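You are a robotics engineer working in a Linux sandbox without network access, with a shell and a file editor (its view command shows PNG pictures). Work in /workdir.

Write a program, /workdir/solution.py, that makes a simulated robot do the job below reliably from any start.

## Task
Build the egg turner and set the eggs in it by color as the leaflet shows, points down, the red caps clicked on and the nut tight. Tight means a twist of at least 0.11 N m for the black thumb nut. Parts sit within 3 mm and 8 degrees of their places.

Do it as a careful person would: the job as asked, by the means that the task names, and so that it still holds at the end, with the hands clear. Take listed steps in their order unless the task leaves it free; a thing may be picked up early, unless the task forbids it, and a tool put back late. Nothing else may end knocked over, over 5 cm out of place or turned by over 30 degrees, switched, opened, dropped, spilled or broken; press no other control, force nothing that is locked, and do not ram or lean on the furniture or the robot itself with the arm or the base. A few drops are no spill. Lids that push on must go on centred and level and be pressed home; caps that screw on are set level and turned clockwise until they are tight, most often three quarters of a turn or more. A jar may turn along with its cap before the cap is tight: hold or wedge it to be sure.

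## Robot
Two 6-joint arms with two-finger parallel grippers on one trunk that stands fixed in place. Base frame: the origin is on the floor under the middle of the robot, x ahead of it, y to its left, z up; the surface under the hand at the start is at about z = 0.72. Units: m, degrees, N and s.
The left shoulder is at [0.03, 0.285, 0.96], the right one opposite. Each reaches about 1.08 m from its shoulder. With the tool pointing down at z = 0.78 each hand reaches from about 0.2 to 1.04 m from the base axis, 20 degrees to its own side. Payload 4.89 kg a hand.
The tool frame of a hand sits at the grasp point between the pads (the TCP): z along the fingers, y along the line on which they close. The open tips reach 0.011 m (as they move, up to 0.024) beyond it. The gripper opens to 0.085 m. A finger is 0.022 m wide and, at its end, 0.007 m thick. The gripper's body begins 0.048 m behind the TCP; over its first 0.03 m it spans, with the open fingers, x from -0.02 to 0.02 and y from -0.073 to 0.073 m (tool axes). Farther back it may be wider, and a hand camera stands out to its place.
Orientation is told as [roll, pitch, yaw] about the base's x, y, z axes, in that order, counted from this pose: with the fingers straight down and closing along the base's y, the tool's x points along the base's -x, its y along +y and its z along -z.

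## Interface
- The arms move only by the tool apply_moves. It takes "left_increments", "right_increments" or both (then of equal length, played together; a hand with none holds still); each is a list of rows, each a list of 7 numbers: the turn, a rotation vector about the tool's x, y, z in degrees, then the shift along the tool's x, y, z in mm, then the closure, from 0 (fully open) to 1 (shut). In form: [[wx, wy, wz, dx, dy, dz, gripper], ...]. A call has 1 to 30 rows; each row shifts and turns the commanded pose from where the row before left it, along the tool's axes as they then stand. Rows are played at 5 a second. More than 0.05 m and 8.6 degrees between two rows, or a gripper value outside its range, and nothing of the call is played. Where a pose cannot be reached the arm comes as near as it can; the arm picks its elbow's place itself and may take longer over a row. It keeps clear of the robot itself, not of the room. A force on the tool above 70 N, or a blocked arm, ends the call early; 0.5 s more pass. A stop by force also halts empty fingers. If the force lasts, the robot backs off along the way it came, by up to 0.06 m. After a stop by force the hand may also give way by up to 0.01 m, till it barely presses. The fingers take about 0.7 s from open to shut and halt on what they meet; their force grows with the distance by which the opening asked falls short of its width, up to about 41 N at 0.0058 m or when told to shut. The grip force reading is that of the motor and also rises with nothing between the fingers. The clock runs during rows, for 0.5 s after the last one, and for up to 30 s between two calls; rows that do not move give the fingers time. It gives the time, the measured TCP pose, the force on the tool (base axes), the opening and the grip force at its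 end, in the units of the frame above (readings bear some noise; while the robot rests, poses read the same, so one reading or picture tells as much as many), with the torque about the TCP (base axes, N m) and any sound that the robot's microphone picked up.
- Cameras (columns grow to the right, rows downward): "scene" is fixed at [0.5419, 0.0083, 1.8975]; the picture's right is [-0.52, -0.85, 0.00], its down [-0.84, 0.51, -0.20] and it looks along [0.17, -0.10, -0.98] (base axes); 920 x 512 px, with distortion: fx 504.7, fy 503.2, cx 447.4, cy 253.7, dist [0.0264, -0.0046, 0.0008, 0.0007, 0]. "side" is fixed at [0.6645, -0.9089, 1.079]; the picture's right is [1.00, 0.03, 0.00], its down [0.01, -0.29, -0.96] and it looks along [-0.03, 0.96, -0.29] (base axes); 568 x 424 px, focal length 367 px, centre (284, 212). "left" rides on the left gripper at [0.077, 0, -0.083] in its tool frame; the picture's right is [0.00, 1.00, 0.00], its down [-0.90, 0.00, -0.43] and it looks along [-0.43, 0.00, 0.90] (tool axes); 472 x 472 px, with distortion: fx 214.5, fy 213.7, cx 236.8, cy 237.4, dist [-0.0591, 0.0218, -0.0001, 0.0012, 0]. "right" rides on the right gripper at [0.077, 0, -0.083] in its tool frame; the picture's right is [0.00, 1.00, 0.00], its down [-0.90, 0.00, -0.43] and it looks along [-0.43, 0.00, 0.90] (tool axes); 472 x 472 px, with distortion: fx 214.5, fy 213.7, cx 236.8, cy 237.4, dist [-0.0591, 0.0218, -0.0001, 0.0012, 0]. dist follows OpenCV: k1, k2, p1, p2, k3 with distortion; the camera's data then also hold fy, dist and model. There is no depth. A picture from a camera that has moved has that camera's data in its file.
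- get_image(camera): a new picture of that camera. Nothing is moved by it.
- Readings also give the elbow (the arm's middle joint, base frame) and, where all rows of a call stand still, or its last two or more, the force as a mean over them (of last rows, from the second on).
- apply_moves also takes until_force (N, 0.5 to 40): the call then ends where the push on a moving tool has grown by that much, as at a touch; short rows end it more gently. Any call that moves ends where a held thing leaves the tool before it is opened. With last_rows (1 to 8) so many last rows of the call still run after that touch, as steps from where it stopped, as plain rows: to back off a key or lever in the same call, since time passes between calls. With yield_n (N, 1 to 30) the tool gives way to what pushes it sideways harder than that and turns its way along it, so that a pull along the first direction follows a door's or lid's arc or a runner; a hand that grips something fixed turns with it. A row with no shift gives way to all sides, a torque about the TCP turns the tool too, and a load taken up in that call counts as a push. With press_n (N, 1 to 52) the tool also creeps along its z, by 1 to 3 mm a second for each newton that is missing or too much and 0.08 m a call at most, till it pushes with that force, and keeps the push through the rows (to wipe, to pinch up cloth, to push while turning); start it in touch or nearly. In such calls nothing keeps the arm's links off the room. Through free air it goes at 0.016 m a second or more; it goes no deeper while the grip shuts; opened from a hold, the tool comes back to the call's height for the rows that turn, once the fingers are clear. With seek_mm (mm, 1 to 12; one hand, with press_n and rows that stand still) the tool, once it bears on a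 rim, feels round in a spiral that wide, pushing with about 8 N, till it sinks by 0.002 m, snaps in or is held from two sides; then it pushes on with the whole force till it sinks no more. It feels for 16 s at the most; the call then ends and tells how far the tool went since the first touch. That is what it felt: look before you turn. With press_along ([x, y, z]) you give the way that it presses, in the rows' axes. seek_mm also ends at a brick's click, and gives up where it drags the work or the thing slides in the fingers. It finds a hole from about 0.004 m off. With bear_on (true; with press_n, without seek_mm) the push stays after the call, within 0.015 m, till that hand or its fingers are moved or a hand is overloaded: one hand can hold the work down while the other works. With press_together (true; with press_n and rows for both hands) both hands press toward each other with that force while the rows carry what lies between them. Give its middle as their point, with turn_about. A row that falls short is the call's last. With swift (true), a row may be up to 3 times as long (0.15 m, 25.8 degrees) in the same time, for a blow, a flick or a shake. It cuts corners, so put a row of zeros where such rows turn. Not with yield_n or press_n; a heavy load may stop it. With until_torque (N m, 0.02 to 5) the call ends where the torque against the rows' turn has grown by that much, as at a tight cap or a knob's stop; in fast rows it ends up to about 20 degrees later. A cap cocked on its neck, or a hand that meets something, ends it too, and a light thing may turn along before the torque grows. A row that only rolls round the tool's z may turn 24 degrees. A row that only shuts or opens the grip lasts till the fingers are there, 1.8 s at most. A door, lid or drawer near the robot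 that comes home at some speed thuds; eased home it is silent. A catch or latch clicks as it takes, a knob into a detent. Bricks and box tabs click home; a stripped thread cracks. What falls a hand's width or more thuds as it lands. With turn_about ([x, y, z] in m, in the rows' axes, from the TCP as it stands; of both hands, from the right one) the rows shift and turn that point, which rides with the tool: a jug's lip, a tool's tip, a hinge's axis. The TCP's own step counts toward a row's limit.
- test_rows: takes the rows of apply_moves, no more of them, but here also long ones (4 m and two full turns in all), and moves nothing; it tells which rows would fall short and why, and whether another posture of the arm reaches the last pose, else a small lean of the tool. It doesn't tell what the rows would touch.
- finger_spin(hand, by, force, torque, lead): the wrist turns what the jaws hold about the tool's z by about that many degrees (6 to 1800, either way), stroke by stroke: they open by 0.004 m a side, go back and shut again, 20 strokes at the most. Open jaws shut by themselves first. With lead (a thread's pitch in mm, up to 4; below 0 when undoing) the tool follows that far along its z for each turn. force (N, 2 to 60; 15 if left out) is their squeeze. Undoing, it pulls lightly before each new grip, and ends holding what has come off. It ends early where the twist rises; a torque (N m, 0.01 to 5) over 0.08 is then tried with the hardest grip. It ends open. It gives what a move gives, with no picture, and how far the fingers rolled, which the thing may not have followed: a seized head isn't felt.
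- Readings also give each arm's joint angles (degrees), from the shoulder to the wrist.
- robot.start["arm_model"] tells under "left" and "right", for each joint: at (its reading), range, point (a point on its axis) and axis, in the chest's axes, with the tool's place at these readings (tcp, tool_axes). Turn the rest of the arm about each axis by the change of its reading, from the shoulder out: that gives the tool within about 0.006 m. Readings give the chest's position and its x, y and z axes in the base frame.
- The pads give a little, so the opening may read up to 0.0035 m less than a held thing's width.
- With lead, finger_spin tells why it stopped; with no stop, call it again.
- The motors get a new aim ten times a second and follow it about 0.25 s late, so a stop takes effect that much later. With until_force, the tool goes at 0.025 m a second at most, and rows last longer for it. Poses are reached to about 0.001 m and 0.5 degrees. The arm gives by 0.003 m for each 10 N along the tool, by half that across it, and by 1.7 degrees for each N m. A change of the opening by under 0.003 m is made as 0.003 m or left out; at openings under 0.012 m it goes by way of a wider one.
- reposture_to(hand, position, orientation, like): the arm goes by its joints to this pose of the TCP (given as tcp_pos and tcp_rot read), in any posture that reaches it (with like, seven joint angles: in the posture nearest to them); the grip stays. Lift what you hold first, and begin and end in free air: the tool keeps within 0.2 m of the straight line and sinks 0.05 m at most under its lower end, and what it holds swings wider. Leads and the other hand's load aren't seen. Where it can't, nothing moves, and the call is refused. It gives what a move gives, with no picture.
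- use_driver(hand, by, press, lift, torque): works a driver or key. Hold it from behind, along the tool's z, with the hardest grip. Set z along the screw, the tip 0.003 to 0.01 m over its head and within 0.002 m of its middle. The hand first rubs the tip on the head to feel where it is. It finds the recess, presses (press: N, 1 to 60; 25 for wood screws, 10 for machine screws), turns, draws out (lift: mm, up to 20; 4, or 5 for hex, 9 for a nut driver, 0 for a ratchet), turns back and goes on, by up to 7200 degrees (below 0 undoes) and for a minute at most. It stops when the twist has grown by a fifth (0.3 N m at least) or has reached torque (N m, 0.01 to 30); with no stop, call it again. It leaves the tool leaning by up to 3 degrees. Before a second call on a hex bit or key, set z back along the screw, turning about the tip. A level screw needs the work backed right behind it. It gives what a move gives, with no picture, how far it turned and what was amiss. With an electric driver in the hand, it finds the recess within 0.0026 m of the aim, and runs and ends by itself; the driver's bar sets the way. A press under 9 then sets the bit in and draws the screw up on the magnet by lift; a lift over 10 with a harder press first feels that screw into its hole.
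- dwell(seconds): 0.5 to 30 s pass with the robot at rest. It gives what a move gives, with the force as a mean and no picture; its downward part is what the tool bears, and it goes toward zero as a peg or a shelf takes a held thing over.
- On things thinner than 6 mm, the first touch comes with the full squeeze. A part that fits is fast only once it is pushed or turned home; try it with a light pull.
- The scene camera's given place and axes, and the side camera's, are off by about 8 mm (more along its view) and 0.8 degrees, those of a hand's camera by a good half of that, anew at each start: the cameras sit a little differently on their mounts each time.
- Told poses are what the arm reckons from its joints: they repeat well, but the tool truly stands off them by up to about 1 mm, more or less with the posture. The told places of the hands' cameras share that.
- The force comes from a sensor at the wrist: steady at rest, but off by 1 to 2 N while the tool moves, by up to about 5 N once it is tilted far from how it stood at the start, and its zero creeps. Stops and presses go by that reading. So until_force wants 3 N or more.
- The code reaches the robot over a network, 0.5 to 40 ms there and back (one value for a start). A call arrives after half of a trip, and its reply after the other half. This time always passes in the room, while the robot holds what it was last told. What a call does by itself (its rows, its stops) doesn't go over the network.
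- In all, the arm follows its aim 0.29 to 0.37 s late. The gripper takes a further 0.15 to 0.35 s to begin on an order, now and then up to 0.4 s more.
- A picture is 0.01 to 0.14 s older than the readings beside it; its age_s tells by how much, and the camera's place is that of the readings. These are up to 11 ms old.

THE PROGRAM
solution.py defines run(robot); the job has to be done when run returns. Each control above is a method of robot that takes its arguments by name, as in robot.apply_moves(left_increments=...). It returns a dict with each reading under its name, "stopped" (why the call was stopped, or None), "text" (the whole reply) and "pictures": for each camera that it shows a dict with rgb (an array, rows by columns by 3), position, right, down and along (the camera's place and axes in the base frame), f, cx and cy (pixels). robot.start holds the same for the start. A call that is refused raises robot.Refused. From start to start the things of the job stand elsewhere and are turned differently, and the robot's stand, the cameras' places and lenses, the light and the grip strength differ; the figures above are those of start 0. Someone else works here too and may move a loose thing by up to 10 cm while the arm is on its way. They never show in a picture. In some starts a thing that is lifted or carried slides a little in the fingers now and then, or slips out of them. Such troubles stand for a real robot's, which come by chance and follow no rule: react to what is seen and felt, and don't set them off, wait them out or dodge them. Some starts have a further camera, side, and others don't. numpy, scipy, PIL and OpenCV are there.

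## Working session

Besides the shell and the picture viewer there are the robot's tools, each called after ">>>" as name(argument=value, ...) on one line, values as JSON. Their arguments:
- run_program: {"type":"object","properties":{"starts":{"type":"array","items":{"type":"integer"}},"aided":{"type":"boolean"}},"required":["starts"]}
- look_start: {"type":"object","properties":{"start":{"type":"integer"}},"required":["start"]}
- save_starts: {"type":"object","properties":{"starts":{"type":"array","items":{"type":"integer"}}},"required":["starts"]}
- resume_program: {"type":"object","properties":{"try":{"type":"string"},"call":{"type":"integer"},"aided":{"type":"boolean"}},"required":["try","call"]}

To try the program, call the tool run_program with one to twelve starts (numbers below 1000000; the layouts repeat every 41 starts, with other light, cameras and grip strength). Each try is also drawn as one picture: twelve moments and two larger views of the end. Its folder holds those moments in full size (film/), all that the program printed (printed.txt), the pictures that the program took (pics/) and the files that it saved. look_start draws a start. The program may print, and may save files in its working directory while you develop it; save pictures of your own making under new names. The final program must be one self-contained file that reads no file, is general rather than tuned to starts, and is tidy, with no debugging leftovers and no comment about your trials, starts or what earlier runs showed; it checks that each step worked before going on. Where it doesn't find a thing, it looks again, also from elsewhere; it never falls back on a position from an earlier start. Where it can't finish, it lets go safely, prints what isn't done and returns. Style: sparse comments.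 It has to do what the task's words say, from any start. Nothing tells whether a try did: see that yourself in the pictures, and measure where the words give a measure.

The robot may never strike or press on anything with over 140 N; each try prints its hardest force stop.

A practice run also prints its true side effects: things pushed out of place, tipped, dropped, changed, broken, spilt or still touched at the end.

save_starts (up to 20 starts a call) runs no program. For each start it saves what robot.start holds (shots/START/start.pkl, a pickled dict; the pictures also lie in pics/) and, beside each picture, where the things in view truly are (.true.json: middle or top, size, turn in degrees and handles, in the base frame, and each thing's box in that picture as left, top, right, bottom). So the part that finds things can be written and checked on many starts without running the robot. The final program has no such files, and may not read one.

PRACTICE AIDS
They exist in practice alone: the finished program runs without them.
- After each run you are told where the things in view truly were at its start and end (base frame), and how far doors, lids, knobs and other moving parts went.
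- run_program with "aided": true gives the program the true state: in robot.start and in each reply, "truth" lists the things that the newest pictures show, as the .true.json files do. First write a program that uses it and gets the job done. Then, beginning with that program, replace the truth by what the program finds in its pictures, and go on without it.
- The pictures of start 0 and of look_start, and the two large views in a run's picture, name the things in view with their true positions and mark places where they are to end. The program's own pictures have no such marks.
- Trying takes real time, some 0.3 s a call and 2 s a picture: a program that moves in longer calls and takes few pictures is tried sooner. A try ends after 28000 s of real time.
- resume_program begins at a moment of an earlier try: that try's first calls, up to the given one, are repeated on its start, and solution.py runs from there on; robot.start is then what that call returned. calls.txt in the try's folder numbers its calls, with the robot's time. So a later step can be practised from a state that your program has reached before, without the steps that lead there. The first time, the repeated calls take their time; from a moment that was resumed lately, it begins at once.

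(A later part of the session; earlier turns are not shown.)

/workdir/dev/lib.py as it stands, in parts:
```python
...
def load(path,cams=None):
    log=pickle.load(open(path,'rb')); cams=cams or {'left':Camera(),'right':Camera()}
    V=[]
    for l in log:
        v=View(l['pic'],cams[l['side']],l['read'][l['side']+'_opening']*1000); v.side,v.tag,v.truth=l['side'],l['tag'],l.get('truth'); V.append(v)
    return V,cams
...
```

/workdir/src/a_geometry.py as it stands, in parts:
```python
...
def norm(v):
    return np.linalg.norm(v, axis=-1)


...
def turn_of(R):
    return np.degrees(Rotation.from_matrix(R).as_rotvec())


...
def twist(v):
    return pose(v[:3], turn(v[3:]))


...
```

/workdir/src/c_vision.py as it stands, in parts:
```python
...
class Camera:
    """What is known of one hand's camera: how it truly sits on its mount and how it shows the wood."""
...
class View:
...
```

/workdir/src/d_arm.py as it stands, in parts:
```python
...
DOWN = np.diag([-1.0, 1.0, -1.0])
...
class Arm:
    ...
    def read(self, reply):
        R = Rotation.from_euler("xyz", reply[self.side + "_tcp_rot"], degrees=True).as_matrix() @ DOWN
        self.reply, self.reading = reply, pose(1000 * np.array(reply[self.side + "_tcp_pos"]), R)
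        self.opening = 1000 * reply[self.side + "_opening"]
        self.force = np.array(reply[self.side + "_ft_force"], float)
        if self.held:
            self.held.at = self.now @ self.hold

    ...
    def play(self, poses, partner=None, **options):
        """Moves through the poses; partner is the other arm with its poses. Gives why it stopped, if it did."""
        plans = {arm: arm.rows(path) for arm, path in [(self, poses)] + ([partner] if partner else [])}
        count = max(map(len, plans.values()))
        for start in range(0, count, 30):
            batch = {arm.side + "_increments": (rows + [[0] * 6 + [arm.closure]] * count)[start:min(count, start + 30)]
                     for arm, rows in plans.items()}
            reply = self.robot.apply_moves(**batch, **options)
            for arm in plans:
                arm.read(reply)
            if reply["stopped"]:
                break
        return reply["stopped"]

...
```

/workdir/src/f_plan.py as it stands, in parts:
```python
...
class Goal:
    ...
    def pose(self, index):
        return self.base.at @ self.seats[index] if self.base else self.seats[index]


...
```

```bash
cd /workdir; cut -c1-200 runs/008_start0/trace.txt | sed 's/stopped in row \([0-9]*\) (.* hand): the force on the tool changed by.*/touch\1/; s/apply_moves //; s/score //' | grep -v " add " | head -190
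```

```text
[20 33.5]  search [790.55  -0.52 752.39] []
[20 33.5] === ATTEMPT cradle 1
[22 48.4]    fit cradle 0.46 sharp 0.85 seen 0.98 moved [-0.85  0.61 -0.08] [ 0.   0.  -0.3]
[22 48.4]  pick left cost 0.5 at [741.76 210.63 745.68] lean 0 roll 2 thing lean 0
[24 49.9]    {'until_force': 5} z 745.0 F [0.0, 0.5, 0.5] open 0.0304 
[27 55.4]    fit cradle 0.72 sharp 0.76 seen 0.60 moved [ 0.49 -0.03  0.  ] [ 0.19 -0.27  0.07]
[27 55.4]  gripped 14.0 force 40.6
[29 58.0]    fit cradle 0.71 sharp 0.74 seen 0.60 moved [-0.01 -0.05 -0.11] [ 0.13 -0.05 -0.14]
[29 58.0]    fit frame 0.92 sharp 0.92 seen 0.65 moved [-0.56 -0.34 -0.08] [-0.01  0.01  0.01]
[31 59.3]    fit cradle 0.72 sharp 0.74 seen 0.60 moved [ 0.02 -0.   -0.01] [0.02 0.06 0.03]
[31 59.3]    fit frame 0.89 sharp 0.90 seen 0.61 moved [0.41 0.56 0.07] [-0.   -0.    0.02]
[35 63.1]  lined up cradle [  1.4  -34.47  64.58] lean [ 0.11 -0.36] yaw -0.2
[36 63.1]    {'until_force': 5} z 765.2 F [-1.0, 2.0, 2.6] open 0.014 
[36 67.5]  lowered to 0.2 cradle [ -0.54 -35.56  20.18] lean [-0.09 -0.06] yaw 0.1
[39 69.9]    fit cradle 0.82 sharp 0.84 seen 0.89 moved [ 0.33 -0.09  0.21] [-0.1   0.08 -0.06]
[39 69.9]  put cradle [ -0.25 -35.71  20.39] lean [-0.2   0.02] yaw 0.0
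[39 69.9] === ATTEMPT cradle 2
[41 72.4]    fit cradle 0.45 sharp 0.86 seen 0.95 moved [-1.06  0.5   0.24] [ 0.   -0.    0.21]
[41 72.4]  pick left cost 0.4 at [817.37 304.54 745.72] lean 0 roll 2 thing lean 0
[43 73.7]    {'until_force': 5} z 745.8 F [0.5, 0.3, 0.0] open 0.0296 
[46 79.2]    fit cradle 0.76 sharp 0.81 seen 0.60 moved [0.06 0.17 0.04] [-0.16 -0.22 -0.04]
[46 79.2]  gripped 14.0 force 41.0
[48 81.8]    fit cradle 0.73 sharp 0.76 seen 0.60 moved [ 0.01 -0.08 -0.17] [ 0.14  0.04 -0.07]
[48 81.8]    fit frame 0.92 sharp 0.92 seen 0.71 moved [-0.34 -1.04 -0.06] [ 0.   -0.01  0.02]
[50 83.1]    fit cradle 0.76 sharp 0.79 seen 0.60 moved [-0.01  0.02 -0.04] [-0.12  0.04  0.05]
[50 83.1]    fit frame 0.85 sharp 0.86 seen 0.70 moved [0.47 1.11 0.05] [ 0.   -0.01 -0.02]
[54 86.8]  lined up cradle [-0.27 35.89 64.72] lean [-0.01  0.3 ] yaw -0.0
[55 86.8]    {'until_force': 5} z 765.7 F [-0.7, 1.4, 2.6] open 0.014 
[55 91.1]  lowered to -0.2 cradle [ 0.65 34.78 19.82] lean [ 0.19 -0.2 ] yaw -0.0
[58 94.0]    fit cradle 0.80 sharp 0.85 seen 0.91 moved [-0.21 -0.21  0.32] [-0.13  0.22 -0.01]
[58 94.0]  put cradle [ 0.31 34.51 20.14] lean [0.06 0.01] yaw -0.0
[58 94.0] === ATTEMPT cradle 3
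[60 97.0]    fit cradle 0.50 sharp 0.83 seen 0.96 moved [-1.96  1.34 -0.02] [0.  0.  0.2]
[60 97.0]  pick left cost 0.5 at [725.77 503.69 745.68] lean 0 roll -8 thing lean 0
[62 98.4]    {'until_force': 5} z 745.4 F [-0.1, 0.7, -0.2] open 0.0296 
[65 103.9]    fit cradle 0.78 sharp 0.79 seen 0.60 moved [0.26 0.26 0.23] [-0.26 -0.27  0.03]
[65 103.9]  gripped 14.0 force 40.7
[67 107.1]    fit cradle 0.61 sharp 0.67 seen 0.60 moved [ 0.02  0.02 -0.21] [ 0.01 -0.02  0.02]
[67 107.1]    fit frame 0.82 sharp 0.90 seen 0.46 moved [-1.04 -0.33  0.03] [-0.    0.   -0.01]
[69 108.4]    fit cradle 0.65 sharp 0.71 seen 0.60 moved [ 0.01 -0.1  -0.07] [ 0.08  0.04 -0.03]
[69 108.4]    fit frame 0.76 sharp 0.85 seen 0.39 moved [ 0.63 -0.09  0.05] [-0.    0.   -0.01]
[73 114.0]  lined up cradle [  0.62 104.89  63.31] lean [ 0.05 -0.32] yaw -0.1
[74 114.0]    {'until_force': 5} z 765.5 F [-1.3, 1.0, 3.1] open 0.014 
[74 118.2]  lowered to -0.4 cradle [ -0.54 105.    19.61] lean [-0.15 -0.22] yaw -0.1
[77 121.0]    fit cradle 0.79 sharp 0.84 seen 0.90 moved [-0.06 -0.05  0.71] [ 0.45  0.02 -0.05]
[77 121.0]  put cradle [ -0.6  105.2   20.32] lean [ 0.3 -0.2] yaw -0.2
[77 121.0] === ATTEMPT motor
[80 131.7]    fit motor 0.50 sharp 0.55 seen 1.00 moved [-0.3  -1.55 -0.07] [ 0.   -0.   -4.48]
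[80 131.7]  pick right cost 9.0 at [1019.02 -292.1   768.27] lean 13 roll 8 thing lean 0
[82 133.2]    {'until_force': 5} z 768.3 F [-0.1, -0.1, 0.7] open 0.0559 
[85 139.4]    fit motor 0.74 sharp 0.76 seen 0.82 moved [ 0.72  0.13 -2.68] [ 0.2  -4.2   0.12]
[85 139.4]  gripped 40.0 force 40.4
[87 141.9]    fit motor 0.44 sharp 0.67 seen 0.83 moved [-0.3   0.12  0.95] [-0.15 -0.   -0.06]
[87 141.9]    fit frame 0.85 sharp 0.88 seen 0.26 moved [ 0.33 -0.44 -0.08] [0.   0.   0.06]
[89 143.3]    fit motor 0.65 sharp 0.74 seen 0.81 moved [-0.26  0.23 -0.65] [-0.12  1.81  0.05]
[89 143.3]    fit frame 0.85 sharp 0.88 seen 0.23 moved [-0.18  0.16 -0.06] [ 0.    0.   -0.07]
[93 147.2]  lined up motor [  75.88 -105.31   23.87] lean [-0.22 -0.22] yaw 90.4
[94 147.2]    {'until_force': 5} z 792.1 F [0.6, 0.8, 1.5] open 0.04 touch4
[94 148.5]  lowered to 15.0 motor [  75.02 -104.24   20.96] lean [-0.03  0.18] yaw 89.9
[96 149.4]    fit motor 0.57 sharp 0.64 seen 0.81 moved [0.01 0.03 0.49] [0.01 4.41 0.07]
[96 149.4]    fit frame 0.86 sharp 0.90 seen 0.23 moved [-0.08 -0.13 -0.07] [0.   0.   0.04]
[100 153.2]  lined up motor [  76.05 -105.     23.96] lean [-0.3  -0.18] yaw 90.3
[101 153.2]    {'until_force': 5} z 776.9 F [0.1, 0.8, 2.9] open 0.04 
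[101 155.8]  lowered to 0.3 motor [  74.67 -105.06    6.25] lean [-0.01  0.02] yaw 89.9
[104 158.0]    fit motor 0.68 sharp 0.75 seen 0.74 moved [ 2.2  -0.16 -0.67] [0.67 3.09 0.35]
[104 158.0]  put motor [  74.83 -104.79    5.64] lean [0.64 3.12] yaw 90.2
[104 158.0] === ATTEMPT link bar
[107 168.1]    fit link bar 0.88 sharp 0.90 seen 1.00 moved [-0.49  0.41 -0.15] [-0.    0.    0.04]
[107 168.1]  pick left cost 2.6 at [920.58 404.88 753.78] lean 4 roll 5 thing lean 0
[109 169.6]    {'until_force': 5} z 753.6 F [-0.2, 0.8, -0.8] open 0.0216 
[112 176.8]  search [921.85 405.17 731.13] ['link bar']
[116 183.6] !!! MISHAP the fingers missed the link bar
[116 183.6] === ATTEMPT link bar
[118 186.0]    fit link bar 0.88 sharp 0.89 seen 1.00 moved [-0.37 -0.43 -0.03] [-0.    0.   -0.06]
[118 186.0]  pick left cost 2.5 at [858.32 481.93 753.19] lean 4 roll -0 thing lean 0
[120 187.4]    {'until_force': 5} z 753.6 F [0.1, 0.7, -0.3] open 0.0221 
[123 192.9]    fit link bar 0.90 sharp 0.91 seen 0.52 moved [ 0.27  0.14 -0.9 ] [-0.25  0.93  0.  ]
[123 192.9]  gripped 6.0 force 39.4
[125 197.7]    fit link bar 0.83 sharp 0.85 seen 0.53 moved [-0.04  1.36 -0.1 ] [-1.74 -0.12 -0.05]
[125 197.7]    fit frame 0.84 sharp 0.88 seen 0.62 moved [-0.02  1.16 -0.2 ] [0.   0.   0.06]
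[127 199.0]    fit link bar 0.84 sharp 0.85 seen 0.53 moved [ 0.   -0.11  0.2 ] [ 0.05 -0.1   0.  ]
[127 199.0]    fit frame 0.87 sharp 0.92 seen 0.53 moved [ 0.36  0.3  -0.03] [ 0.    0.   -0.04]
[131 202.9]  lined up link bar [74.88 -0.8  85.99] lean [-0.02  0.1 ] yaw -90.0
[132 202.9]    {'until_force': 5} z 819.4 F [-0.7, -0.3, 3.5] open 0.006 
[132 205.7]  lowered to -0.1 link bar [75.74 -0.53 64.88] lean [-0.72  0.01] yaw -90.1
[135 208.1]    fit link bar 0.82 sharp 0.85 seen 0.95 moved [-0.68 -0.09  0.66] [ 0.2  -1.95  0.22]
[135 208.1]  put link bar [75.44 -0.58 65.55] lean [-0.52 -1.95] yaw -89.9
[135 208.1] === ATTEMPT cap 1
[138 219.5]    fit cap 0.72 sharp 0.72 seen 1.00 moved [-1.23 -1.52 -0.01] [-0.    0.    0.45]
[138 219.5]  pick right cost 1.9 at [ 946.21 -167.    747.58] lean 4 roll 53 thing lean 0
[140 221.1]    {'until_force': 5} z 747.3 F [-0.5, -0.2, 0.4] open 0.032 
[143 226.5]    fit cap 0.78 sharp 0.87 seen 0.42 moved [ 0.35  0.51 -1.25] [ 0.09 -0.01 -0.  ]
[143 226.5]  gripped 15.6 force 40.8
[145 228.9]    fit cap 0.70 sharp 0.84 seen 0.43 moved [ 0.26  0.97 -1.39] [-1.2   0.3  -0.01]
[145 228.9]    fit frame 0.69 sharp 0.79 seen 0.56 moved [ 0.63 -0.66  0.01] [ 0.   -0.    0.19]
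[147 230.2]    fit cap 0.76 sharp 0.84 seen 0.43 moved [-0.07 -0.08  0.13] [ 0.12 -0.06  0.  ]
[147 230.2]    fit frame 0.62 sharp 0.79 seen 0.57 moved [ 0.82 -0.88 -0.05] [ 0.   -0.    0.02]
[151 234.1]  lined up cap [ 74.64 -34.49  86.36] lean [-0.3   0.22]
[152 234.1]    {'until_force': 5} z 823.0 F [-0.1, -0.4, 2.1] open 0.0156 touch8
[152 236.4]  lowered to 1.3 cap [ 75.21 -35.53  73.28] lean [ 0.03 -0.08]
[153 236.4]    {'press_n': 50} z 817.7 F [-9.0, -3.2, 49.2] open 0.0156 heard: snap
[156 242.4]    fit cap 0.72 sharp 0.72 seen 0.68 moved [0.71 2.69 1.25] [ 1.56 -1.09  0.06]
[156 242.4]  put cap [ 77.59 -31.51  69.26] lean [ 1.82 -2.17]
[156 242.4] === ATTEMPT cap 2
[158 246.5]    fit cap 0.81 sharp 0.81 seen 1.00 moved [-0.87 -0.9  -0.01] [0.   0.   1.31]
[158 246.5]  pick right cost 3.6 at [ 923.59 -108.95  748.15] lean 8 roll 4 thing lean 0
[160 248.1]    {'until_force': 5} z 748.1 F [0.1, -0.3, 1.0] open 0.0325 
[163 253.7]    fit cap 0.66 sharp 0.89 seen 0.45 moved [ 0.6   0.2  -1.08] [-0.26  0.99  0.  ]
[163 253.7]  gripped 15.6 force 40.7
[165 257.5]    fit cap 0.75 sharp 0.90 seen 0.45 moved [ 0.1   0.29 -0.27] [ 0.27 -0.09 -0.  ]
[165 257.5]    fit frame 0.54 sharp 0.68 seen 0.30 moved [ 0.2  -0.79 -0.06] [-0.   -0.   -0.07]
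[167 258.8]    fit cap 0.72 sharp 0.88 seen 0.45 moved [-0.03 -0.06  0.03] [-0.07  0.    0.  ]
[167 258.8]    fit frame 0.42 sharp 0.68 seen 0.23 moved [ 0.02 -0.18 -0.03] [-0.    0.   -0.04]
[171 262.7]  lined up cap [75.39 35.28 86.15] lean [-0.06 -0.17]
[172 262.7]    {'until_force': 5} z 823.8 F [0.2, 0.2, 1.5] open 0.0156 touch8
[172 265.1]  lowered to 2.3 cap [75.14 34.65 74.34] lean [-0.14  0.27]
[173 265.1]    {'press_n': 50} z 817.8 F [-10.0, -1.3, 50.5] open 0.0156 heard: snap
[176 271.1]    fit cap 0.61 sharp 0.61 seen 0.68 moved [0.91 3.24 0.91] [-1.8   1.95 -0.06]
[176 271.1]  put cap [76.49 38.93 69.31] lean [-1.37  1.01]
[176 271.1] === ATTEMPT cap 3
[178 273.9]    fit cap 0.74 sharp 0.74 seen 1.00 moved [ 0.12 -1.73 -0.01] [-0.    0.    2.24]
[178 273.9]  pick right cost 9.0 at [957.57 -28.15 749.11] lean 19 roll 46 thing lean 0
[180 275.3]    {'until_force': 5} z 749.7 F [-0.7, 0.1, 0.1] open 0.0317 
[183 280.6]    fit cap 0.55 sharp 0.83 seen 0.43 moved [ 0.38  0.67 -1.46] [-0.6   0.38 -0.01]
[183 280.6]  gripped 16.1 force 40.9
[185 282.9]    fit cap 0.77 sharp 0.87 seen 0.43 moved [ 0.19  0.76 -0.65] [-1.15  0.34  0.01]
[185 282.9]    fit frame 0.71 sharp 0.83 seen 0.19 moved [-1.15  1.04 -0.03] [-0.    0.   -0.04]
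[187 284.2]    fit cap 0.80 sharp 0.86 seen 0.43 moved [ 0.12  0.4  -0.31] [-0.11  0.03  0.  ]
[187 284.2]    fit frame 0.60 sharp 0.85 seen 0.17 moved [ 0.71 -0.2  -0.01] [-0.    0.   -0.07]
[191 288.0]  lined up cap [ 75.69 105.18  85.48] lean [ 0.4  -0.21]
[192 288.0]    {'until_force': 5} z 832.0 F [-0.5, 0.3, 0.4] open 0.0161 touch5
[192 289.4]  lowered to 8.5 cap [ 74.77 104.95  80.49] lean [-0.05  0.02]
[193 289.4]    {'press_n': 50} z 818.1 F [-5.7, 0.2, 48.3] open 0.0161 heard: snap
[196 295.2]    fit cap 0.49 sharp 0.60 seen 0.61 moved [-0.51  0.73  0.55] [-0.14  0.36  0.04]
[196 295.2]  put cap [ 76.46 107.34  67.44] lean [ 1.01 -1.22]
[196 295.2] === ATTEMPT thumb nut
[198 299.4]    fit thumb nut 0.87 sharp 0.92 seen 1.00 moved [-0.74 -0.86 -0.01] [-0.   -0.    0.06]
[198 299.4]  pick right cost 0.2 at [ 883.1  -375.57  746.17] lean 0 roll 51 thing lean 0
[200 300.8]    {'until_force': 5} z 746.8 F [0.0, -0.3, 0.8] open 0.0421 
[203 306.3]    fit thumb nut 0.86 sharp 0.88 seen 0.54 moved [ 0.7   0.65 -2.65] [-1.31  1.33  0.  ]
[203 306.3]  gripped 25.5 force 40.8
[205 308.9]    fit thumb nut 0.75 sharp 0.85 seen 0.54 moved [ 0.01  0.11 -0.27] [-0.61  0.37 -0.  ]
[205 308.9]    fit frame 0.82 sharp 0.83 seen 0.49 moved [-0.7   1.55  0.  ] [ 0.   -0.    0.29]
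[207 310.2]    fit thumb nut 0.74 sharp 0.83 seen 0.54 moved [ 0.08  0.07 -0.09] [ 0.05 -0.01  0.  ]
[207 310.2]    fit frame 0.79 sharp 0.80 seen 0.35 moved [ 0.56 -1.14 -0.07] [ 0.   -0.   -0.05]
[208 311.2]  lined up thumb nut [  75.14 -104.95   85.59] lean [ 0.   -0.07]
[209 311.2]    {'until_force': 5} z 826.9 F [0.5, 0.2, 1.6] open 0.0255 touch6
[209 312.9]  lowered to 6.0 thumb nut [  75.19 -104.57   77.99] lean [-0.05 -0.16]
[210 312.9]    finger_spin {'hand': 'right', 'by': 1080, 'force': 15, 'torque': 0.16, 'lead': 1.0} z 829.9 F [0.2, -0.9, 0.7] open 0.0385 fingers rolled: 1080.0 | strokes: 7
[211 381.7]    finger_spin {'hand': 'right', 'by': 1080, 'force': 15, 'torque': 0.16, 'lead': 1.0} z 834.2 F [0.4, -0.3, 0.7] open 0.0 fingers rolled: 200.0 | strokes: 2 | stopped: the grip shut on no
[212 413.3]    finger_spin {'hand': 'right', 'by': 1080, 'force': 15, 'torque': 0.16, 'lead': 1.0} z 834.2 F [0.3, -0.5, 0.3] open 0.0 fingers rolled: 0.0 | strokes: 0 | stopped: the jaws are shut, an
[215 417.9]    fit thumb nut 0.06 sharp 0.29 seen 1.00 moved [-0.09  1.17  0.06] [-0.45 -0.03  0.  ]
[215 417.9]  put thumb nut [  75.76 -105.82   85.29] lean [0.62 0.43]
[215 417.9] === ATTEMPT back white egg
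[217 420.4]    fit white egg 0.95 sharp 0.95 seen 1.00 moved [-0.77 -0.63 -0.55] [ 0.66 -0.57  0.12]
[217 420.4]  pick right cost 0.8 at [ 869.02 -269.42  760.55] lean 0 roll -1 thing lean 2
[219 421.7]    {'until_force': 5} z 761.4 F [0.5, -0.1, 0.7] open 0.0588 
[222 427.2]    fit white egg 0.79 sharp 0.90 seen 0.82 moved [ 0.33  0.02 -0.69] [2.18 2.37 0.11]
[222 427.2]  gripped 42.4 force 6.7
[224 430.6]    fit white egg 0.50 sharp 0.92 seen 0.82 moved [ 0.06  0.   -0.1 ] [0.27 0.24 0.  ]
[224 430.6]    fit frame 0.77 sharp 0.79 seen 0.41 moved [-0.25 -0.16 -0.04] [-0.   -0.   -0.07]
[226 431.9]    fit white egg 0.52 sharp 0.93 seen 0.82 moved [ 0.06  0.01 -0.08] [-0.02  0.2   0.01]
[226 431.9]    fit frame 0.73 sharp 0.76 seen 0.37 moved [ 0.06  0.27 -0.08] [ 0.   -0.   -0.03]
[230 435.7]  lined up white egg [ 36.98 -35.09  68.15] lean [-0.07  0.12]
[231 435.7]    {'until_force': 5} z 776.6 F [0.0, -0.7, 1.1] open 0.0424 
[231 438.6]  lowered to -1.7 white egg [ 36.97 -34.8   42.55] lean [-0.07  0.13]
[234 441.0]    fit white egg 0.70 sharp 0.93 seen 1.00 moved [-0.06 -0.21 -0.17] [ 0.27 -1.8   0.  ]
[234 441.0]  put white egg [ 36.9  -35.    42.38] lean [ 0.2  -1.67]
[234 441.0] === ATTEMPT back blue egg
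[236 443.6]    fit blue egg 0.95 sharp 0.95 seen 1.00 moved [-0.71 -0.07 -0.15] [ 0.69 -0.72  0.03]
[236 443.6]  pick right cost 0.4 at [ 728.8  -221.57  770.28] lean 0 roll -6 thing lean 1
[238 445.1]    {'until_force': 5} z 770.6 F [0.3, -0.4, 1.0] open 0.0588 
[241 450.6]    fit blue egg 0.73 sharp 0.81 seen 0.85 moved [ 0.19 -0.06 -0.7 ] [0.46 1.56 0.03]
[241 450.6]  gripped 42.9 force 8.1
[243 453.8]    fit blue egg 0.72 sharp 0.90 seen 0.85 moved [ 0.17  0.02 -0.12] [-0.18  0.27  0.  ]
[243 453.8]    fit frame 0.81 sharp 0.84 seen 0.43 moved [ 0.15 -0.19 -0.25] [ 0.   -0.   -0.05]
[245 455.3]    fit blue egg 0.73 sharp 0.93 seen 0.85 moved [-0.07 -0.06  0.05] [ 0.44 -0.16 -0.  ]
[245 455.3]    fit frame 0.71 sharp 0.72 seen 0.29 moved [-0.09 -0.49 -0.13] [-0.    0.    0.02]
[249 459.1]  lined up blue egg [36.65 34.9  68.27] lean [-0.29  0.23]
[250 459.1]    {'until_force': 5} z 775.6 F [-0.1, -0.3, 0.8] open 0.0429 
[250 462.0]  lowered to -2.1 blue egg [37.62 35.1  42.18] lean [ 0.18 -0.08]
[253 464.2]    fit blue egg 0.95 sharp 0.95 seen 1.00 moved [-0.28  0.12  0.2 ] [ 0.51 -0.99  0.  ]
[253 464.2]  put blue egg [37.34 35.22 42.37] lean [ 0.69 -1.07]
[253 464.2] === ATTEMPT back brown egg
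[255 468.7]    fit brown egg 0.79 sharp 0.86 seen 1.00 moved [-0.36 -1.28 -0.03] [0.8  0.64 0.13]
[255 468.7]  pick right cost 2.5 at [ 519.34 -303.17  759.99] lean 8 roll -13 thing lean 2
[257 470.4]    {'until_force': 5} z 759.6 F [0.1, -0.3, 0.7] open 0.0588 
[260 475.7]    fit brown egg 0.66 sharp 0.84 seen 0.81 moved [ 0.28 -0.01  0.47] [2.74 0.79 0.08]
[260 475.7]  gripped 42.4 force 7.6
[262 479.9]    fit brown egg 0.62 sharp 0.78 seen 0.83 moved [ 0.59  0.16 -0.67] [-0.49  1.18 -0.03]
```

```bash
cd /workdir; cut -c1-330 runs/008_start21/trace.txt | sed 's/stopped in row \([0-9]*\) (.* hand): the force on the tool changed by.*/touch\1/; s/apply_moves //; s/score //' | grep -v "^ \|^Trace" | tail -n +16 | head -60
```

```text
[20 33.0]   add thumb nut [ 737.66 -490.86  726.45] lean 0 yaw -0
[20 33.0]  search [789.31  -0.61 752.22] []
[20 33.0] === ATTEMPT cradle 1
[22 47.7]    fit cradle 0.59 sharp 0.87 seen 0.97 moved [-0.21  1.46  0.01] [-0.   -0.   -0.09]
[22 47.7]  pick left cost 0.5 at [859.98 346.42 745.68] lean 0 roll 3 thing lean 0
[24 49.1]    {'until_force': 5} z 745.3 F [-0.2, 0.2, 0.8] open 0.03 
[27 54.3]    fit cradle 0.73 sharp 0.76 seen 0.56 moved [-0.1   0.14 -0.24] [-0.24  0.08 -0.05]
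[27 54.3]  gripped 14.0 force 29.9
[29 57.4]    fit cradle 0.73 sharp 0.75 seen 0.56 moved [ 0.01 -0.03 -0.05] [ 0.05  0.02 -0.06]
[29 57.4]    fit frame 0.89 sharp 0.89 seen 0.63 moved [-0.16 -0.77 -0.35] [-0.01 -0.    0.03]
[31 58.6]    fit cradle 0.75 sharp 0.77 seen 0.56 moved [-0.01 -0.01 -0.  ] [0.06 0.   0.01]
[31 58.6]    fit frame 0.88 sharp 0.88 seen 0.58 moved [0.33 0.93 0.07] [ 0.   -0.    0.03]
[35 62.3]  lined up cradle [  0.61 -34.53  63.31] lean [ 0.17 -0.17] yaw -0.2
[36 62.3]    {'until_force': 5} z 785.7 F [-0.2, -0.1, 0.8] open 0.0 stopped in row 8 (left hand): the held thing left the tool; the commanded pose is now the measured one
[36 64.2]  search [789.77 -35.81 792.41] ['cradle']
[40 71.5]   add cradle [789.79 -35.02 752.09] lean 0 yaw -0
[40 71.5] !!! MISHAP the cradle slipped out
[40 71.5] === ATTEMPT cradle 1
[42 76.2]    fit cradle 0.66 sharp 0.84 seen 0.96 moved [-0.54  0.17  0.23] [-0.    0.   -0.08]
[42 76.2]  pick left cost 1.8 at [583.46  54.17 745.7 ] lean 0 roll -91 thing lean 0
[44 77.4]    {'until_force': 5} z 746.0 F [0.3, -0.3, 0.6] open 0.03 
[47 82.6]    fit cradle 0.77 sharp 0.79 seen 0.57 moved [0.08 0.35 0.  ] [-0.03  0.11 -0.19]
[47 82.6]  gripped 14.0 force 29.7
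[49 87.2]    fit cradle 0.61 sharp 0.71 seen 0.56 moved [-0.35  0.19 -0.06] [-0.19 -0.93 -0.02]
[49 87.2]    fit frame 0.87 sharp 0.87 seen 0.64 moved [ 0.04  0.07 -0.06] [ 0.   -0.    0.05]
[51 88.4]    fit cradle 0.62 sharp 0.74 seen 0.59 moved [-3.49 -0.19  0.31] [ 0.3  -6.58  0.23]
[51 88.4]    fit frame 0.91 sharp 0.92 seen 0.59 moved [-0.12  0.17  0.22] [ 0.   -0.   -0.01]
[53 89.6]    fit cradle 0.63 sharp 0.77 seen 0.55 moved [-3.14 -0.01  1.22] [ 0.06 -7.18  0.24]
[53 89.6]    fit frame 0.90 sharp 0.90 seen 0.61 moved [-0.26 -0.05  0.03] [ 0.   -0.   -0.01]
[57 93.5]  lined up cradle [  0.13 -34.71  60.83] lean [-0.04  0.29] yaw -0.1
[58 93.5]    {'until_force': 5} z 804.0 F [-1.0, 1.2, 3.3] open 0.0135 touch3
[58 94.5]  lowered to 40.9 cradle [ -1.07 -34.52  60.93] lean [-0.04  0.29] yaw -0.0
[60 95.4]    fit cradle 0.57 sharp 0.71 seen 0.51 moved [-2.56  0.09 14.13] [-0.47 -7.46 -0.59]
[60 95.4]    fit frame 0.87 sharp 0.88 seen 0.58 moved [-0.24 -0.03 -0.  ] [-0.  0. -0.]
[62 97.1]    fit cradle 0.59 sharp 0.69 seen 0.52 moved [0.02 0.07 0.11] [-0.21  0.07 -0.08]
[62 97.1]    fit frame 0.81 sharp 0.82 seen 0.54 moved [-0.27 -0.03  0.13] [ 0.    0.   -0.01]
[66 100.8]  lined up cradle [-23.34 -20.77  64.33] lean [0.08 0.17] yaw -0.4
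[67 100.8]    {'until_force': 5} z 777.9 F [-2.3, 0.8, 2.5] open 0.0135 touch8
[67 102.8]  lowered to 29.4 cradle [-20.06 -22.51  49.4 ] lean [ 0.09 -0.33] yaw 0.3
[69 103.8]    fit cradle 0.46 sharp 0.55 seen 0.56 moved [7.98 0.31 1.41] [-0.87 15.45  0.1 ]
[69 103.8]    fit frame 0.83 sharp 0.85 seen 0.54 moved [ 0.74 -0.09 -0.13] [-0.    0.    0.02]
[71 105.4]    fit cradle 0.49 sharp 0.60 seen 0.56 moved [ 0.89  0.37 -0.95] [-0.36  1.25  0.23]
[71 105.4]    fit frame 0.56 sharp 0.64 seen 0.51 moved [ 1.82 -1.24  0.12] [ 0.   -0.    0.44]
[73 106.5]    fit cradle 0.51 sharp 0.61 seen 0.54 moved [ 0.02  0.31 -0.01] [-0.13  0.13  0.48]
[73 106.5]    fit frame 0.52 sharp 0.58 seen 0.52 moved [ 1.29 -0.53 -0.02] [ 0.   -0.    0.37]
[77 110.2]  lined up cradle [  0.21 -35.32  64.46] lean [-0.11 -0.09] yaw -0.2
[78 110.2]    {'until_force': 5} z 791.0 F [-1.4, 0.1, 0.2] open 0.0135 touch3
[78 111.4]  lowered to 42.6 cradle [ -0.23 -35.2   62.58] lean [0.18 0.21] yaw 0.3
[79 112.2] !!! MISHAP the cradle didn't go in
[79 112.2] Traceback (most recent call last):
<run_path>.Mishap: the cradle didn't go in

[79 112.2] END cpu 20
```

```bash
cd /workdir; cat >> dev/lib.py <<'EOF'
def unpack(r):
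    r=dict(r)
    if r.get('pictures'): r['pictures']={c:{**p,'rgb':cv2.imdecode(p['rgb'],1)} for c,p in r['pictures'].items()}
    return r
def getlog(run): return pickle.load(open(f'/workdir/runs/{run}/log.pkl','rb'))
def rpose(r,side): return pose(1000*np.array(r[side+'_tcp_pos']),Rotation.from_euler("xyz", r[side + "_tcp_rot"], degrees=True).as_matrix()@DOWN)
EOF
cat > dev/s1.py <<'EOF'
exec(open('/workdir/dev/lib.py').read())
L=getlog('008_start0'); C=L['calls']
for k in (209,210,211): print([l for l in C[k][2]['text'].split('\n') if not l.startswith(('left','right','chest'))])
for a,b,side in ((27,39,'left'),(85,95,'right'),(123,133,'left'),(222,233,'right')):
    last=None
    for k in range(a-2,b):
        name,kw,r=C[k]
        if name=='get_image':
            p=r['pictures'][side]; v=View(unpack(r)['pictures'][side],Camera(),0); print(k+1,'   pic tool-reading',v.tool[:3,3]-last[:3,3],turn_of(v.tool[:3,:3]@last[:3,:3].T),p['age_s']); continue
        T=rpose(r,side)
        if last is not None:
            W=last
            for row in kw[side+'_increments']: W=W@twist(np.r_[row[3:6],row[:3]])
            print(k+1,'rows',len(kw[side+'_increments']),'asked',W[:3,3]-last[:3,3],turn_of(W[:3,:3]@last[:3,:3].T),'miss',T[:3,3]-W[:3,3],turn_of(T[:3,:3]@W[:3,:3].T))
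        last=T
    print()
EOF
python3 dev/s1.py
```

```text
['time_s: 381.7', 'fingers rolled: 1080.0', 'strokes: 7']
['time_s: 413.3', 'fingers rolled: 200.0', 'strokes: 2', 'stopped: the grip shut on nothing']
['time_s: 415.5', 'fingers rolled: 0.0', 'strokes: 0', 'stopped: the jaws are shut, and hold nothing']
27    pic tool-reading [ 0.33 -0.44  0.56] [-0.02 -0.12 -0.04] 0.109
28 rows 8 asked [  48.85 -245.58   40.24] [0.11 0.16 4.07] miss [-0.45 -0.72 -0.34] [ 0.19 -0.06 -0.07]
29    pic tool-reading [ 0.52 -0.4   0.53] [-0.02 -0.05 -0.08] 0.124
30 rows 2 asked [ -0.54   0.35 -14.43] [-0.32  0.05  0.25] miss [0.74 0.05 0.13] [ 0.22  0.15 -0.25]
31    pic tool-reading [ 0.34 -0.41  0.66] [ 0.04 -0.12 -0.04] 0.12
32 rows 1 asked [-0.14  0.52 -0.18] [-0.31 -0.14  0.21] miss [-0.46  0.18  0.08] [-0.29 -0.06  0.29]
33 rows 1 asked [ 0.46 -0.18 -1.08] [ 0.29  0.06 -0.29] miss [ 0.44 -0.32 -0.22] [-0.29 -0.06  0.29]
34 rows 1 asked [-0.44  0.32  0.22] [ 0.29  0.06 -0.29] miss [-0.46  0.18 -0.32] [ 0.31  0.14 -0.21]
35 rows 1 asked [ 0.46 -0.18  0.32] [-0.31 -0.14  0.21] miss [1.24 0.48 0.58] [ 0.11 -0.36 -0.21]
36 rows 18 asked [ -1.34  -0.52 -46.57] [-0.11  0.36  0.21] miss [-0.46 -0.48  2.17] [-0.09 -0.06  0.09]
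37 rows 1 asked [0. 0. 0.] [0. 0. 0.] miss [ 0.   0.  -2.4] [ 0.2  0.4 -0. ]
38 rows 2 asked [ 0.12  0.04 55.  ] [0. 0. 0.] miss [-0.92  0.56  0.  ] [0. 0. 0.]
39    pic tool-reading [ 0.31 -0.69  0.36] [ 0.   -0.1  -0.06] 0.105

85    pic tool-reading [0.88 0.08 0.08] [-0.   -0.06 -0.05] 0.121
86 rows 6 asked [-155.7   186.      3.82] [-0.23  4.15 -7.54] miss [ 1.2   0.8  -0.22] [-0.22 -0.05 -0.19]
87    pic tool-reading [ 0.83  0.22 -0.09] [-0.01 -0.06 -0.06] 0.133
88 rows 2 asked [ -0.25  -1.31 -15.83] [0.38 0.05 0.31] miss [-0.75  0.11  0.13] [-0.38 -0.05 -0.31]
89    pic tool-reading [ 1.1   0.21 -0.01] [-0.01 -0.04 -0.07] 0.119
90 rows 1 asked [ 0.03 -0.28  0.33] [ 0.51 -1.78  0.2 ] miss [ 0.47 -0.12  0.07] [0.37 0.18 0.47]
91 rows 1 asked [-0.48  0.12 -1.06] [-0.37 -0.18 -0.47] miss [ 0.38  0.08 -0.44] [ 0.07 -0.22 -0.19]
92 rows 1 asked [-0.37 -0.08  0.43] [-0.07  0.22  0.19] miss [-0.83 -0.12  0.07] [-0.02  0.38 -0.21]
93 rows 1 asked [ 0.82  0.12 -0.07] [ 0.02 -0.38  0.21] miss [ 0.68 -0.12 -0.13] [-0.22 -0.22  0.35]
94 rows 9 asked [ -0.69   0.12 -19.86] [ 0.22  0.22 -0.35] miss [ 0.19  0.78 16.96] [-0.03  0.18 -0.11]
95 rows 1 asked [-0.17 -0.78  6.03] [ 0.03 -0.18  0.11] miss [-0.63 -0.42 -0.33] [ 0.37 -0.02 -0.13]

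123    pic tool-reading [ 0.33 -0.51  0.61] [ 0.   -0.13 -0.02] 0.127
124 rows 17 asked [   6.16 -481.86   63.65] [  -0.79   -0.83 -103.95] miss [-0.66 -0.84 -1.35] [0.29 0.01 0.04]
125    pic tool-reading [ 0.37 -0.6   0.23] [ 0.01 -0.07 -0.06] 0.117
126 rows 2 asked [  0.37   0.05 -13.4 ] [1.44 0.07 0.1 ] miss [0.73 0.55 0.5 ] [-0.34 -0.17  0.  ]
127    pic tool-reading [ 0.41 -0.46  0.29] [-0.03 -0.1  -0.12] 0.113
128 rows 1 asked [-0.34 -0.31 -0.79] [0.32 0.3  0.02] miss [-0.06 -0.39  0.09] [-0.12  0.1  -0.04]
129 rows 1 asked [ 0.06  0.39 -1.09] [ 0.12 -0.1   0.04] miss [ 0.54  0.11 -0.11] [ 0.38 -0.09 -0.03]
130 rows 1 asked [-0.54 -0.11  0.11] [-0.38  0.09  0.03] miss [-0.36  0.71 -0.11] [-0.12  0.1  -0.04]
131 rows 1 asked [ 0.36 -0.71  0.11] [ 0.12 -0.1   0.04] miss [-0.06 -0.79 -0.01] [-0.02  0.1  -0.04]
132 rows 10 asked [  0.02   0.8  -22.99] [ 0.02 -0.1   0.04] miss [ 0.78 -0.1   1.89] [-0.72  0.   -0.14]
133 rows 1 asked [0. 0. 0.] [0. 0. 0.] miss [-0.7  0.5 -2.1] [0.8 0.  0.2]

222    pic tool-reading [ 0.96 -0.23 -0.23] [-0.01 -0.1  -0.09] 0.134
223 rows 12 asked [-40.68 234.85  17.91] [-1.82 -0.28 20.3 ] miss [-0.22 -0.15 -0.31] [ 0.11 -0.21  0.01]
224    pic tool-reading [ 1.06 -0.34 -0.07] [-0.03 -0.07 -0.01] 0.12
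225 rows 2 asked [  0.01   0.19 -14.93] [-0.36 -0.07 -0.15] miss [ 0.39 -0.09  0.03] [-0.2  -0.14  0.15]
226    pic tool-reading [ 1.02  0.01 -0.14] [ 0.04 -0.05 -0.03] 0.116
227 rows 1 asked [-0.4  -0.02  0.05] [ 0.16 -0.09 -0.17] miss [-1.   -0.68  0.55] [-0.07  0.12  0.17]
228 rows 1 asked [ 1.    0.68 -1.55] [ 0.07 -0.12 -0.17] miss [0.5  0.22 0.25] [ 0.35 -0.15 -0.33]
229 rows 1 asked [-0.5  -0.22 -0.25] [-0.35  0.15  0.33] miss [ 0.1  -0.08  0.05] [-0.07  0.12  0.17]
230 rows 1 asked [-0.1   0.08 -0.05] [ 0.07 -0.12 -0.17] miss [ 0.   -0.08 -0.15] [-0.07  0.12  0.17]
231 rows 11 asked [ -0.02   0.06 -25.85] [ 0.07 -0.12 -0.17] miss [0.02 0.24 0.25] [-0.07  0.12 -0.33]
232 rows 1 asked [0. 0. 0.] [0. 0. 0.] miss [0. 0. 0.] [0. 0. 0.]
233 rows 2 asked [ 0.04  0.04 55.  ] [0. 0. 0.] miss [-0.64  0.06 -0.8 ] [ 0.03 -0.09 -0.  ]
```

```bash
cd /workdir; cat > dev/s2.py <<'EOF'
exec(open('/workdir/dev/lib.py').read())
L=getlog('008_start0'); C=L['calls']; side='left'
cmd=rpose(L['start'],side); lastj=np.array(L['start'][side+'_joint angles'])
for k,(name,kw,r) in enumerate(C[:78]):
    if name!='apply_moves' or side+'_increments' not in kw: continue
    old=cmd
    for row in kw[side+'_increments']: cmd=cmd@twist(np.r_[row[3:6],row[:3]])
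    T=rpose(r,side); j=np.array(r[side+'_joint angles'])
    print(k+1,len(kw[side+'_increments']),'move %5.1f'%norm((cmd-old)[:3,3]),'meas-cmd',T[:3,3]-cmd[:3,3],turn_of(T[:3,:3]@cmd[:3,:3].T),'dj',np.delete(j-lastj,2).round(1),'STOP' if r['stopped'] else '', 'short' if 'short' in r['text'] else '')
    lastj=j
EOF
python3 dev/s2.py
```

```text
1 5 move 160.3 meas-cmd [-0.5  0.2 -0.1] [0. 0. 0.] dj [-18.  -10.2   2.1  -8.1   0.  -18. ]  
4 7 move 270.9 meas-cmd [-0.68 -0.76  0.76] [-0.02  0.01 -0.08] dj [  5.   38.7 -45.9  -7.3   0.    5. ]  
7 12 move 535.4 meas-cmd [-0.86 -0.66  0.34] [-0.16  0.05 -0.28] dj [-53.  -40.4  56.4  15.9   0.  -23.1]  
15 18 move 777.5 meas-cmd [-0.31  0.31 -0.63] [0.1  0.03 0.07] dj [ 74.3  59.9 -68.7  -8.7   0.2 -55.4]  
17 9 move   6.2 meas-cmd [-0.44  0.16 -0.39] [ 0.19  0.   -0.  ] dj [ 0.3 -0.4  0.3 -0.1 -0.1 69.9]  
19 9 move   0.6 meas-cmd [-0.11  0.18 -1.3 ] [ 0.28  0.08 -0.03] dj [ 0.   0.   0.1  0.1 -0.2 70. ]  
21 6 move 236.0 meas-cmd [-0.24 -0.06 -0.27] [-0.13 -0.03 -0.17] dj [-14.8 -11.7  37.6  26.1  -0.3 -58.8]  
23 2 move  14.9 meas-cmd [-0.13  0.52 -0.49] [ 0.27  0.05 -0.05] dj [0.1 1.3 0.2 1.2 0.8 0.2]  
24 11 move  54.8 meas-cmd [ 0.18  0.79 -0.81] [-0.05 -0.13  0.07] dj [-0.2  4.6  1.3  6.2 -0.7 -0.2]  
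25 1 move   0.0 meas-cmd [ 0.18  0.69 -0.81] [-0.05 -0.13  0.07] dj [0. 0. 0. 0. 0. 0.]  
26 2 move  40.0 meas-cmd [-0.28  0.53 -1.21] [-0.05 -0.03  0.07] dj [ 0.  -3.5 -0.6 -4.1  0.   0. ]  
28 8 move 253.6 meas-cmd [-0.46 -0.09 -1.32] [ 0.14 -0.09 -0.  ] dj [ 16.9  17.6 -41.  -23.6   0.2  20.8]  
30 2 move  14.4 meas-cmd [ 0.31 -0.   -1.2 ] [ 0.37  0.06 -0.25] dj [ 0.   0.8  0.6  1.2 -0.1  0. ]  
32 1 move   0.6 meas-cmd [-0.15  0.18 -1.12] [ 0.08 -0.    0.04] dj [-0.2 -0.5  1.1  1.1 -0.5  0.3]  
33 1 move   1.2 meas-cmd [ 0.29 -0.13 -1.34] [-0.21 -0.06  0.33] dj [ 0.   0.2 -0.3 -0.1  0.   0. ]  
34 1 move   0.6 meas-cmd [-0.18  0.05 -1.67] [0.09 0.08 0.12] dj [ 0.1  0.2 -0.5 -0.7  0.5 -0.4]  
35 1 move   0.6 meas-cmd [ 1.06  0.53 -1.09] [ 0.2  -0.28 -0.09] dj [ 0.  -0.2  0.5  0.7  0.   0. ]  
36 18 move  46.6 meas-cmd [0.82 0.22 1.07] [ 0.11 -0.34 -0.  ] dj [ 0.   2.6  1.6  4.1 -0.3  0.3]  
37 1 move   0.0 meas-cmd [ 0.82  0.22 -1.33] [ 0.31  0.06 -0.  ] dj [ 0.   0.4 -0.7 -0.7  0.   0. ]  
38 2 move  55.0 meas-cmd [-0.04  0.48 -1.33] [ 0.31  0.06 -0.  ] dj [ 0.  -3.4 -1.6 -5.   0.   0. ]  
40 8 move 340.8 meas-cmd [-0.44  0.14 -0.59] [0.11 0.05 0.1 ] dj [-24.3 -13.7  27.3  13.9   0.3 -20.8]  
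42 2 move  13.9 meas-cmd [-0.67  0.2  -0.63] [-0.08  0.06  0.03] dj [-0.1  0.9  0.6  1.5  0.  -0.1]  
43 11 move  55.0 meas-cmd [-0.48 -0.23 -0.17] [ 0.16 -0.21 -0.05] dj [0.1 4.3 1.2 5.6 0.4 0.2]  
44 1 move   0.0 meas-cmd [-0.48 -0.23 -0.17] [ 0.16 -0.21 -0.05] dj [0. 0. 0. 0. 0. 0.]  
45 2 move  40.0 meas-cmd [-0.09  0.44 -0.67] [ 0.16 -0.21 -0.05] dj [ 0.  -3.1 -0.8 -3.8  0.   0. ]  
47 9 move 274.7 meas-cmd [ 0.29 -0.4  -1.18] [0.15 0.11 0.22] dj [ 19.9   5.8 -18.  -12.8  -0.1  16.5]  
49 2 move  14.6 meas-cmd [ 0.38 -0.32 -1.17] [ 0.07 -0.08 -0.07] dj [ 0.   0.4  1.6  2.6 -0.1 -0.5]  
51 1 move   0.6 meas-cmd [-0.26  0.08 -0.95] [-0.14 -0.18  0.19] dj [ 0.  -0.2  0.3  0.1  0.   0.5]  
52 1 move   1.4 meas-cmd [-0.1  -0.33 -1.52] [ 0.25 -0.08  0.05] dj [ 0.1  0.5 -0.8 -0.6  0.5 -0.2]  
53 1 move   0.7 meas-cmd [ 0.15 -0.73 -1.8 ] [-0.06 -0.19  0.01] dj [-0.2 -0.3  0.7  0.8 -0.7 -0.2]  
54 1 move   0.6 meas-cmd [-0.    0.17 -1.08] [-0.08  0.11 -0.03] dj [ 0.   0.1 -0.5 -0.8  0.3  0. ]  
55 18 move  46.7 meas-cmd [ 0.51 -0.17  0.74] [ 0.11 -0.09 -0.07] dj [0.2 3.  1.4 4.7 0.3 0.2]  
56 1 move   0.0 meas-cmd [ 0.51 -0.17  0.74] [ 0.11 -0.19 -0.07] dj [ 0.  -0.1  0.1  0.2  0.1  0. ]  
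57 2 move  55.0 meas-cmd [-0.13 -0.21 -1.76] [ 0.11 -0.29 -0.07] dj [ 0.  -3.4 -1.4 -4.9  0.   0. ]  
59 11 move 472.4 meas-cmd [-1.09  0.28 -0.82] [-0.03  0.07  0.2 ] dj [-37.3 -18.9  35.9  16.4  -0.6 -26.2]  
61 2 move  15.2 meas-cmd [-0.91 -0.32 -0.33] [ 0.   -0.21  0.39] dj [0.  1.2 0.9 2.6 0.1 0.1]  
62 11 move  55.5 meas-cmd [-0.64  0.08 -0.34] [ 0.38 -0.12  0.08] dj [ 0.1  5.2  0.7  5.7  0.4 -0.4]  
63 1 move   0.0 meas-cmd [-0.74  0.08 -0.34] [ 0.38 -0.12  0.08] dj [0. 0. 0. 0. 0. 0.]  
64 2 move  40.0 meas-cmd [-0.68 -0.48 -0.84] [ 0.36 -0.02  0.08] dj [ 0.  -3.7 -0.6 -4.4  0.   0. ]  
66 11 move 406.2 meas-cmd [-0.6  -0.4  -1.39] [0.24 0.03 0.17] dj [ 32.2  11.6 -29.6 -18.4  -0.3  21.6]  
68 2 move  16.2 meas-cmd [-0.09 -0.04 -0.89] [0.13 0.21 0.3 ] dj [ 0.1  0.8  0.8  1.7 -0.1  0.1]  
70 1 move   0.6 meas-cmd [ 0.27  0.04 -1.09] [ 0.18 -0.31  0.07] dj [ 0.1  0.   0.4  0.9  0.3 -0.4]  
71 1 move   0.9 meas-cmd [-0.16  0.21 -1.59] [ 0.03  0.07 -0.06] dj [-0.2  0.2 -0.6 -1.1 -0.4  0. ]  
72 1 move   0.7 meas-cmd [ 0.1   0.08 -0.08] [0.28 0.15 0.31] dj [ 0.2  0.  -0.2 -0.1  0.5  0.6]  
73 1 move   1.5 meas-cmd [ 0.56 -0.04 -0.77] [ 0.33 -0.18  0.18] dj [-0.1 -0.1  0.7  1.  -0.2 -0.5]  
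74 17 move  45.3 meas-cmd [0.16 0.26 0.83] [ 0.18 -0.4   0.05] dj [ 0.   3.   1.4  4.4 -0.2  0. ]  
75 1 move   0.0 meas-cmd [0.06 0.26 0.73] [ 0.18 -0.5   0.05] dj [ 0.  -0.1  0.1  0.1  0.1  0. ]  
76 2 move  55.0 meas-cmd [ 0.06 -0.18 -1.17] [ 0.39 -0.1   0.05] dj [ 0.  -3.4 -2.2 -6.1  0.1  0. ]  
78 22 move 713.4 meas-cmd [-1.8  -2.22 -0.25] [-0.18 -0.15  0.07] dj [-67.5 -57.6  50.8  -6.8  -0.5 -37.2]  
```

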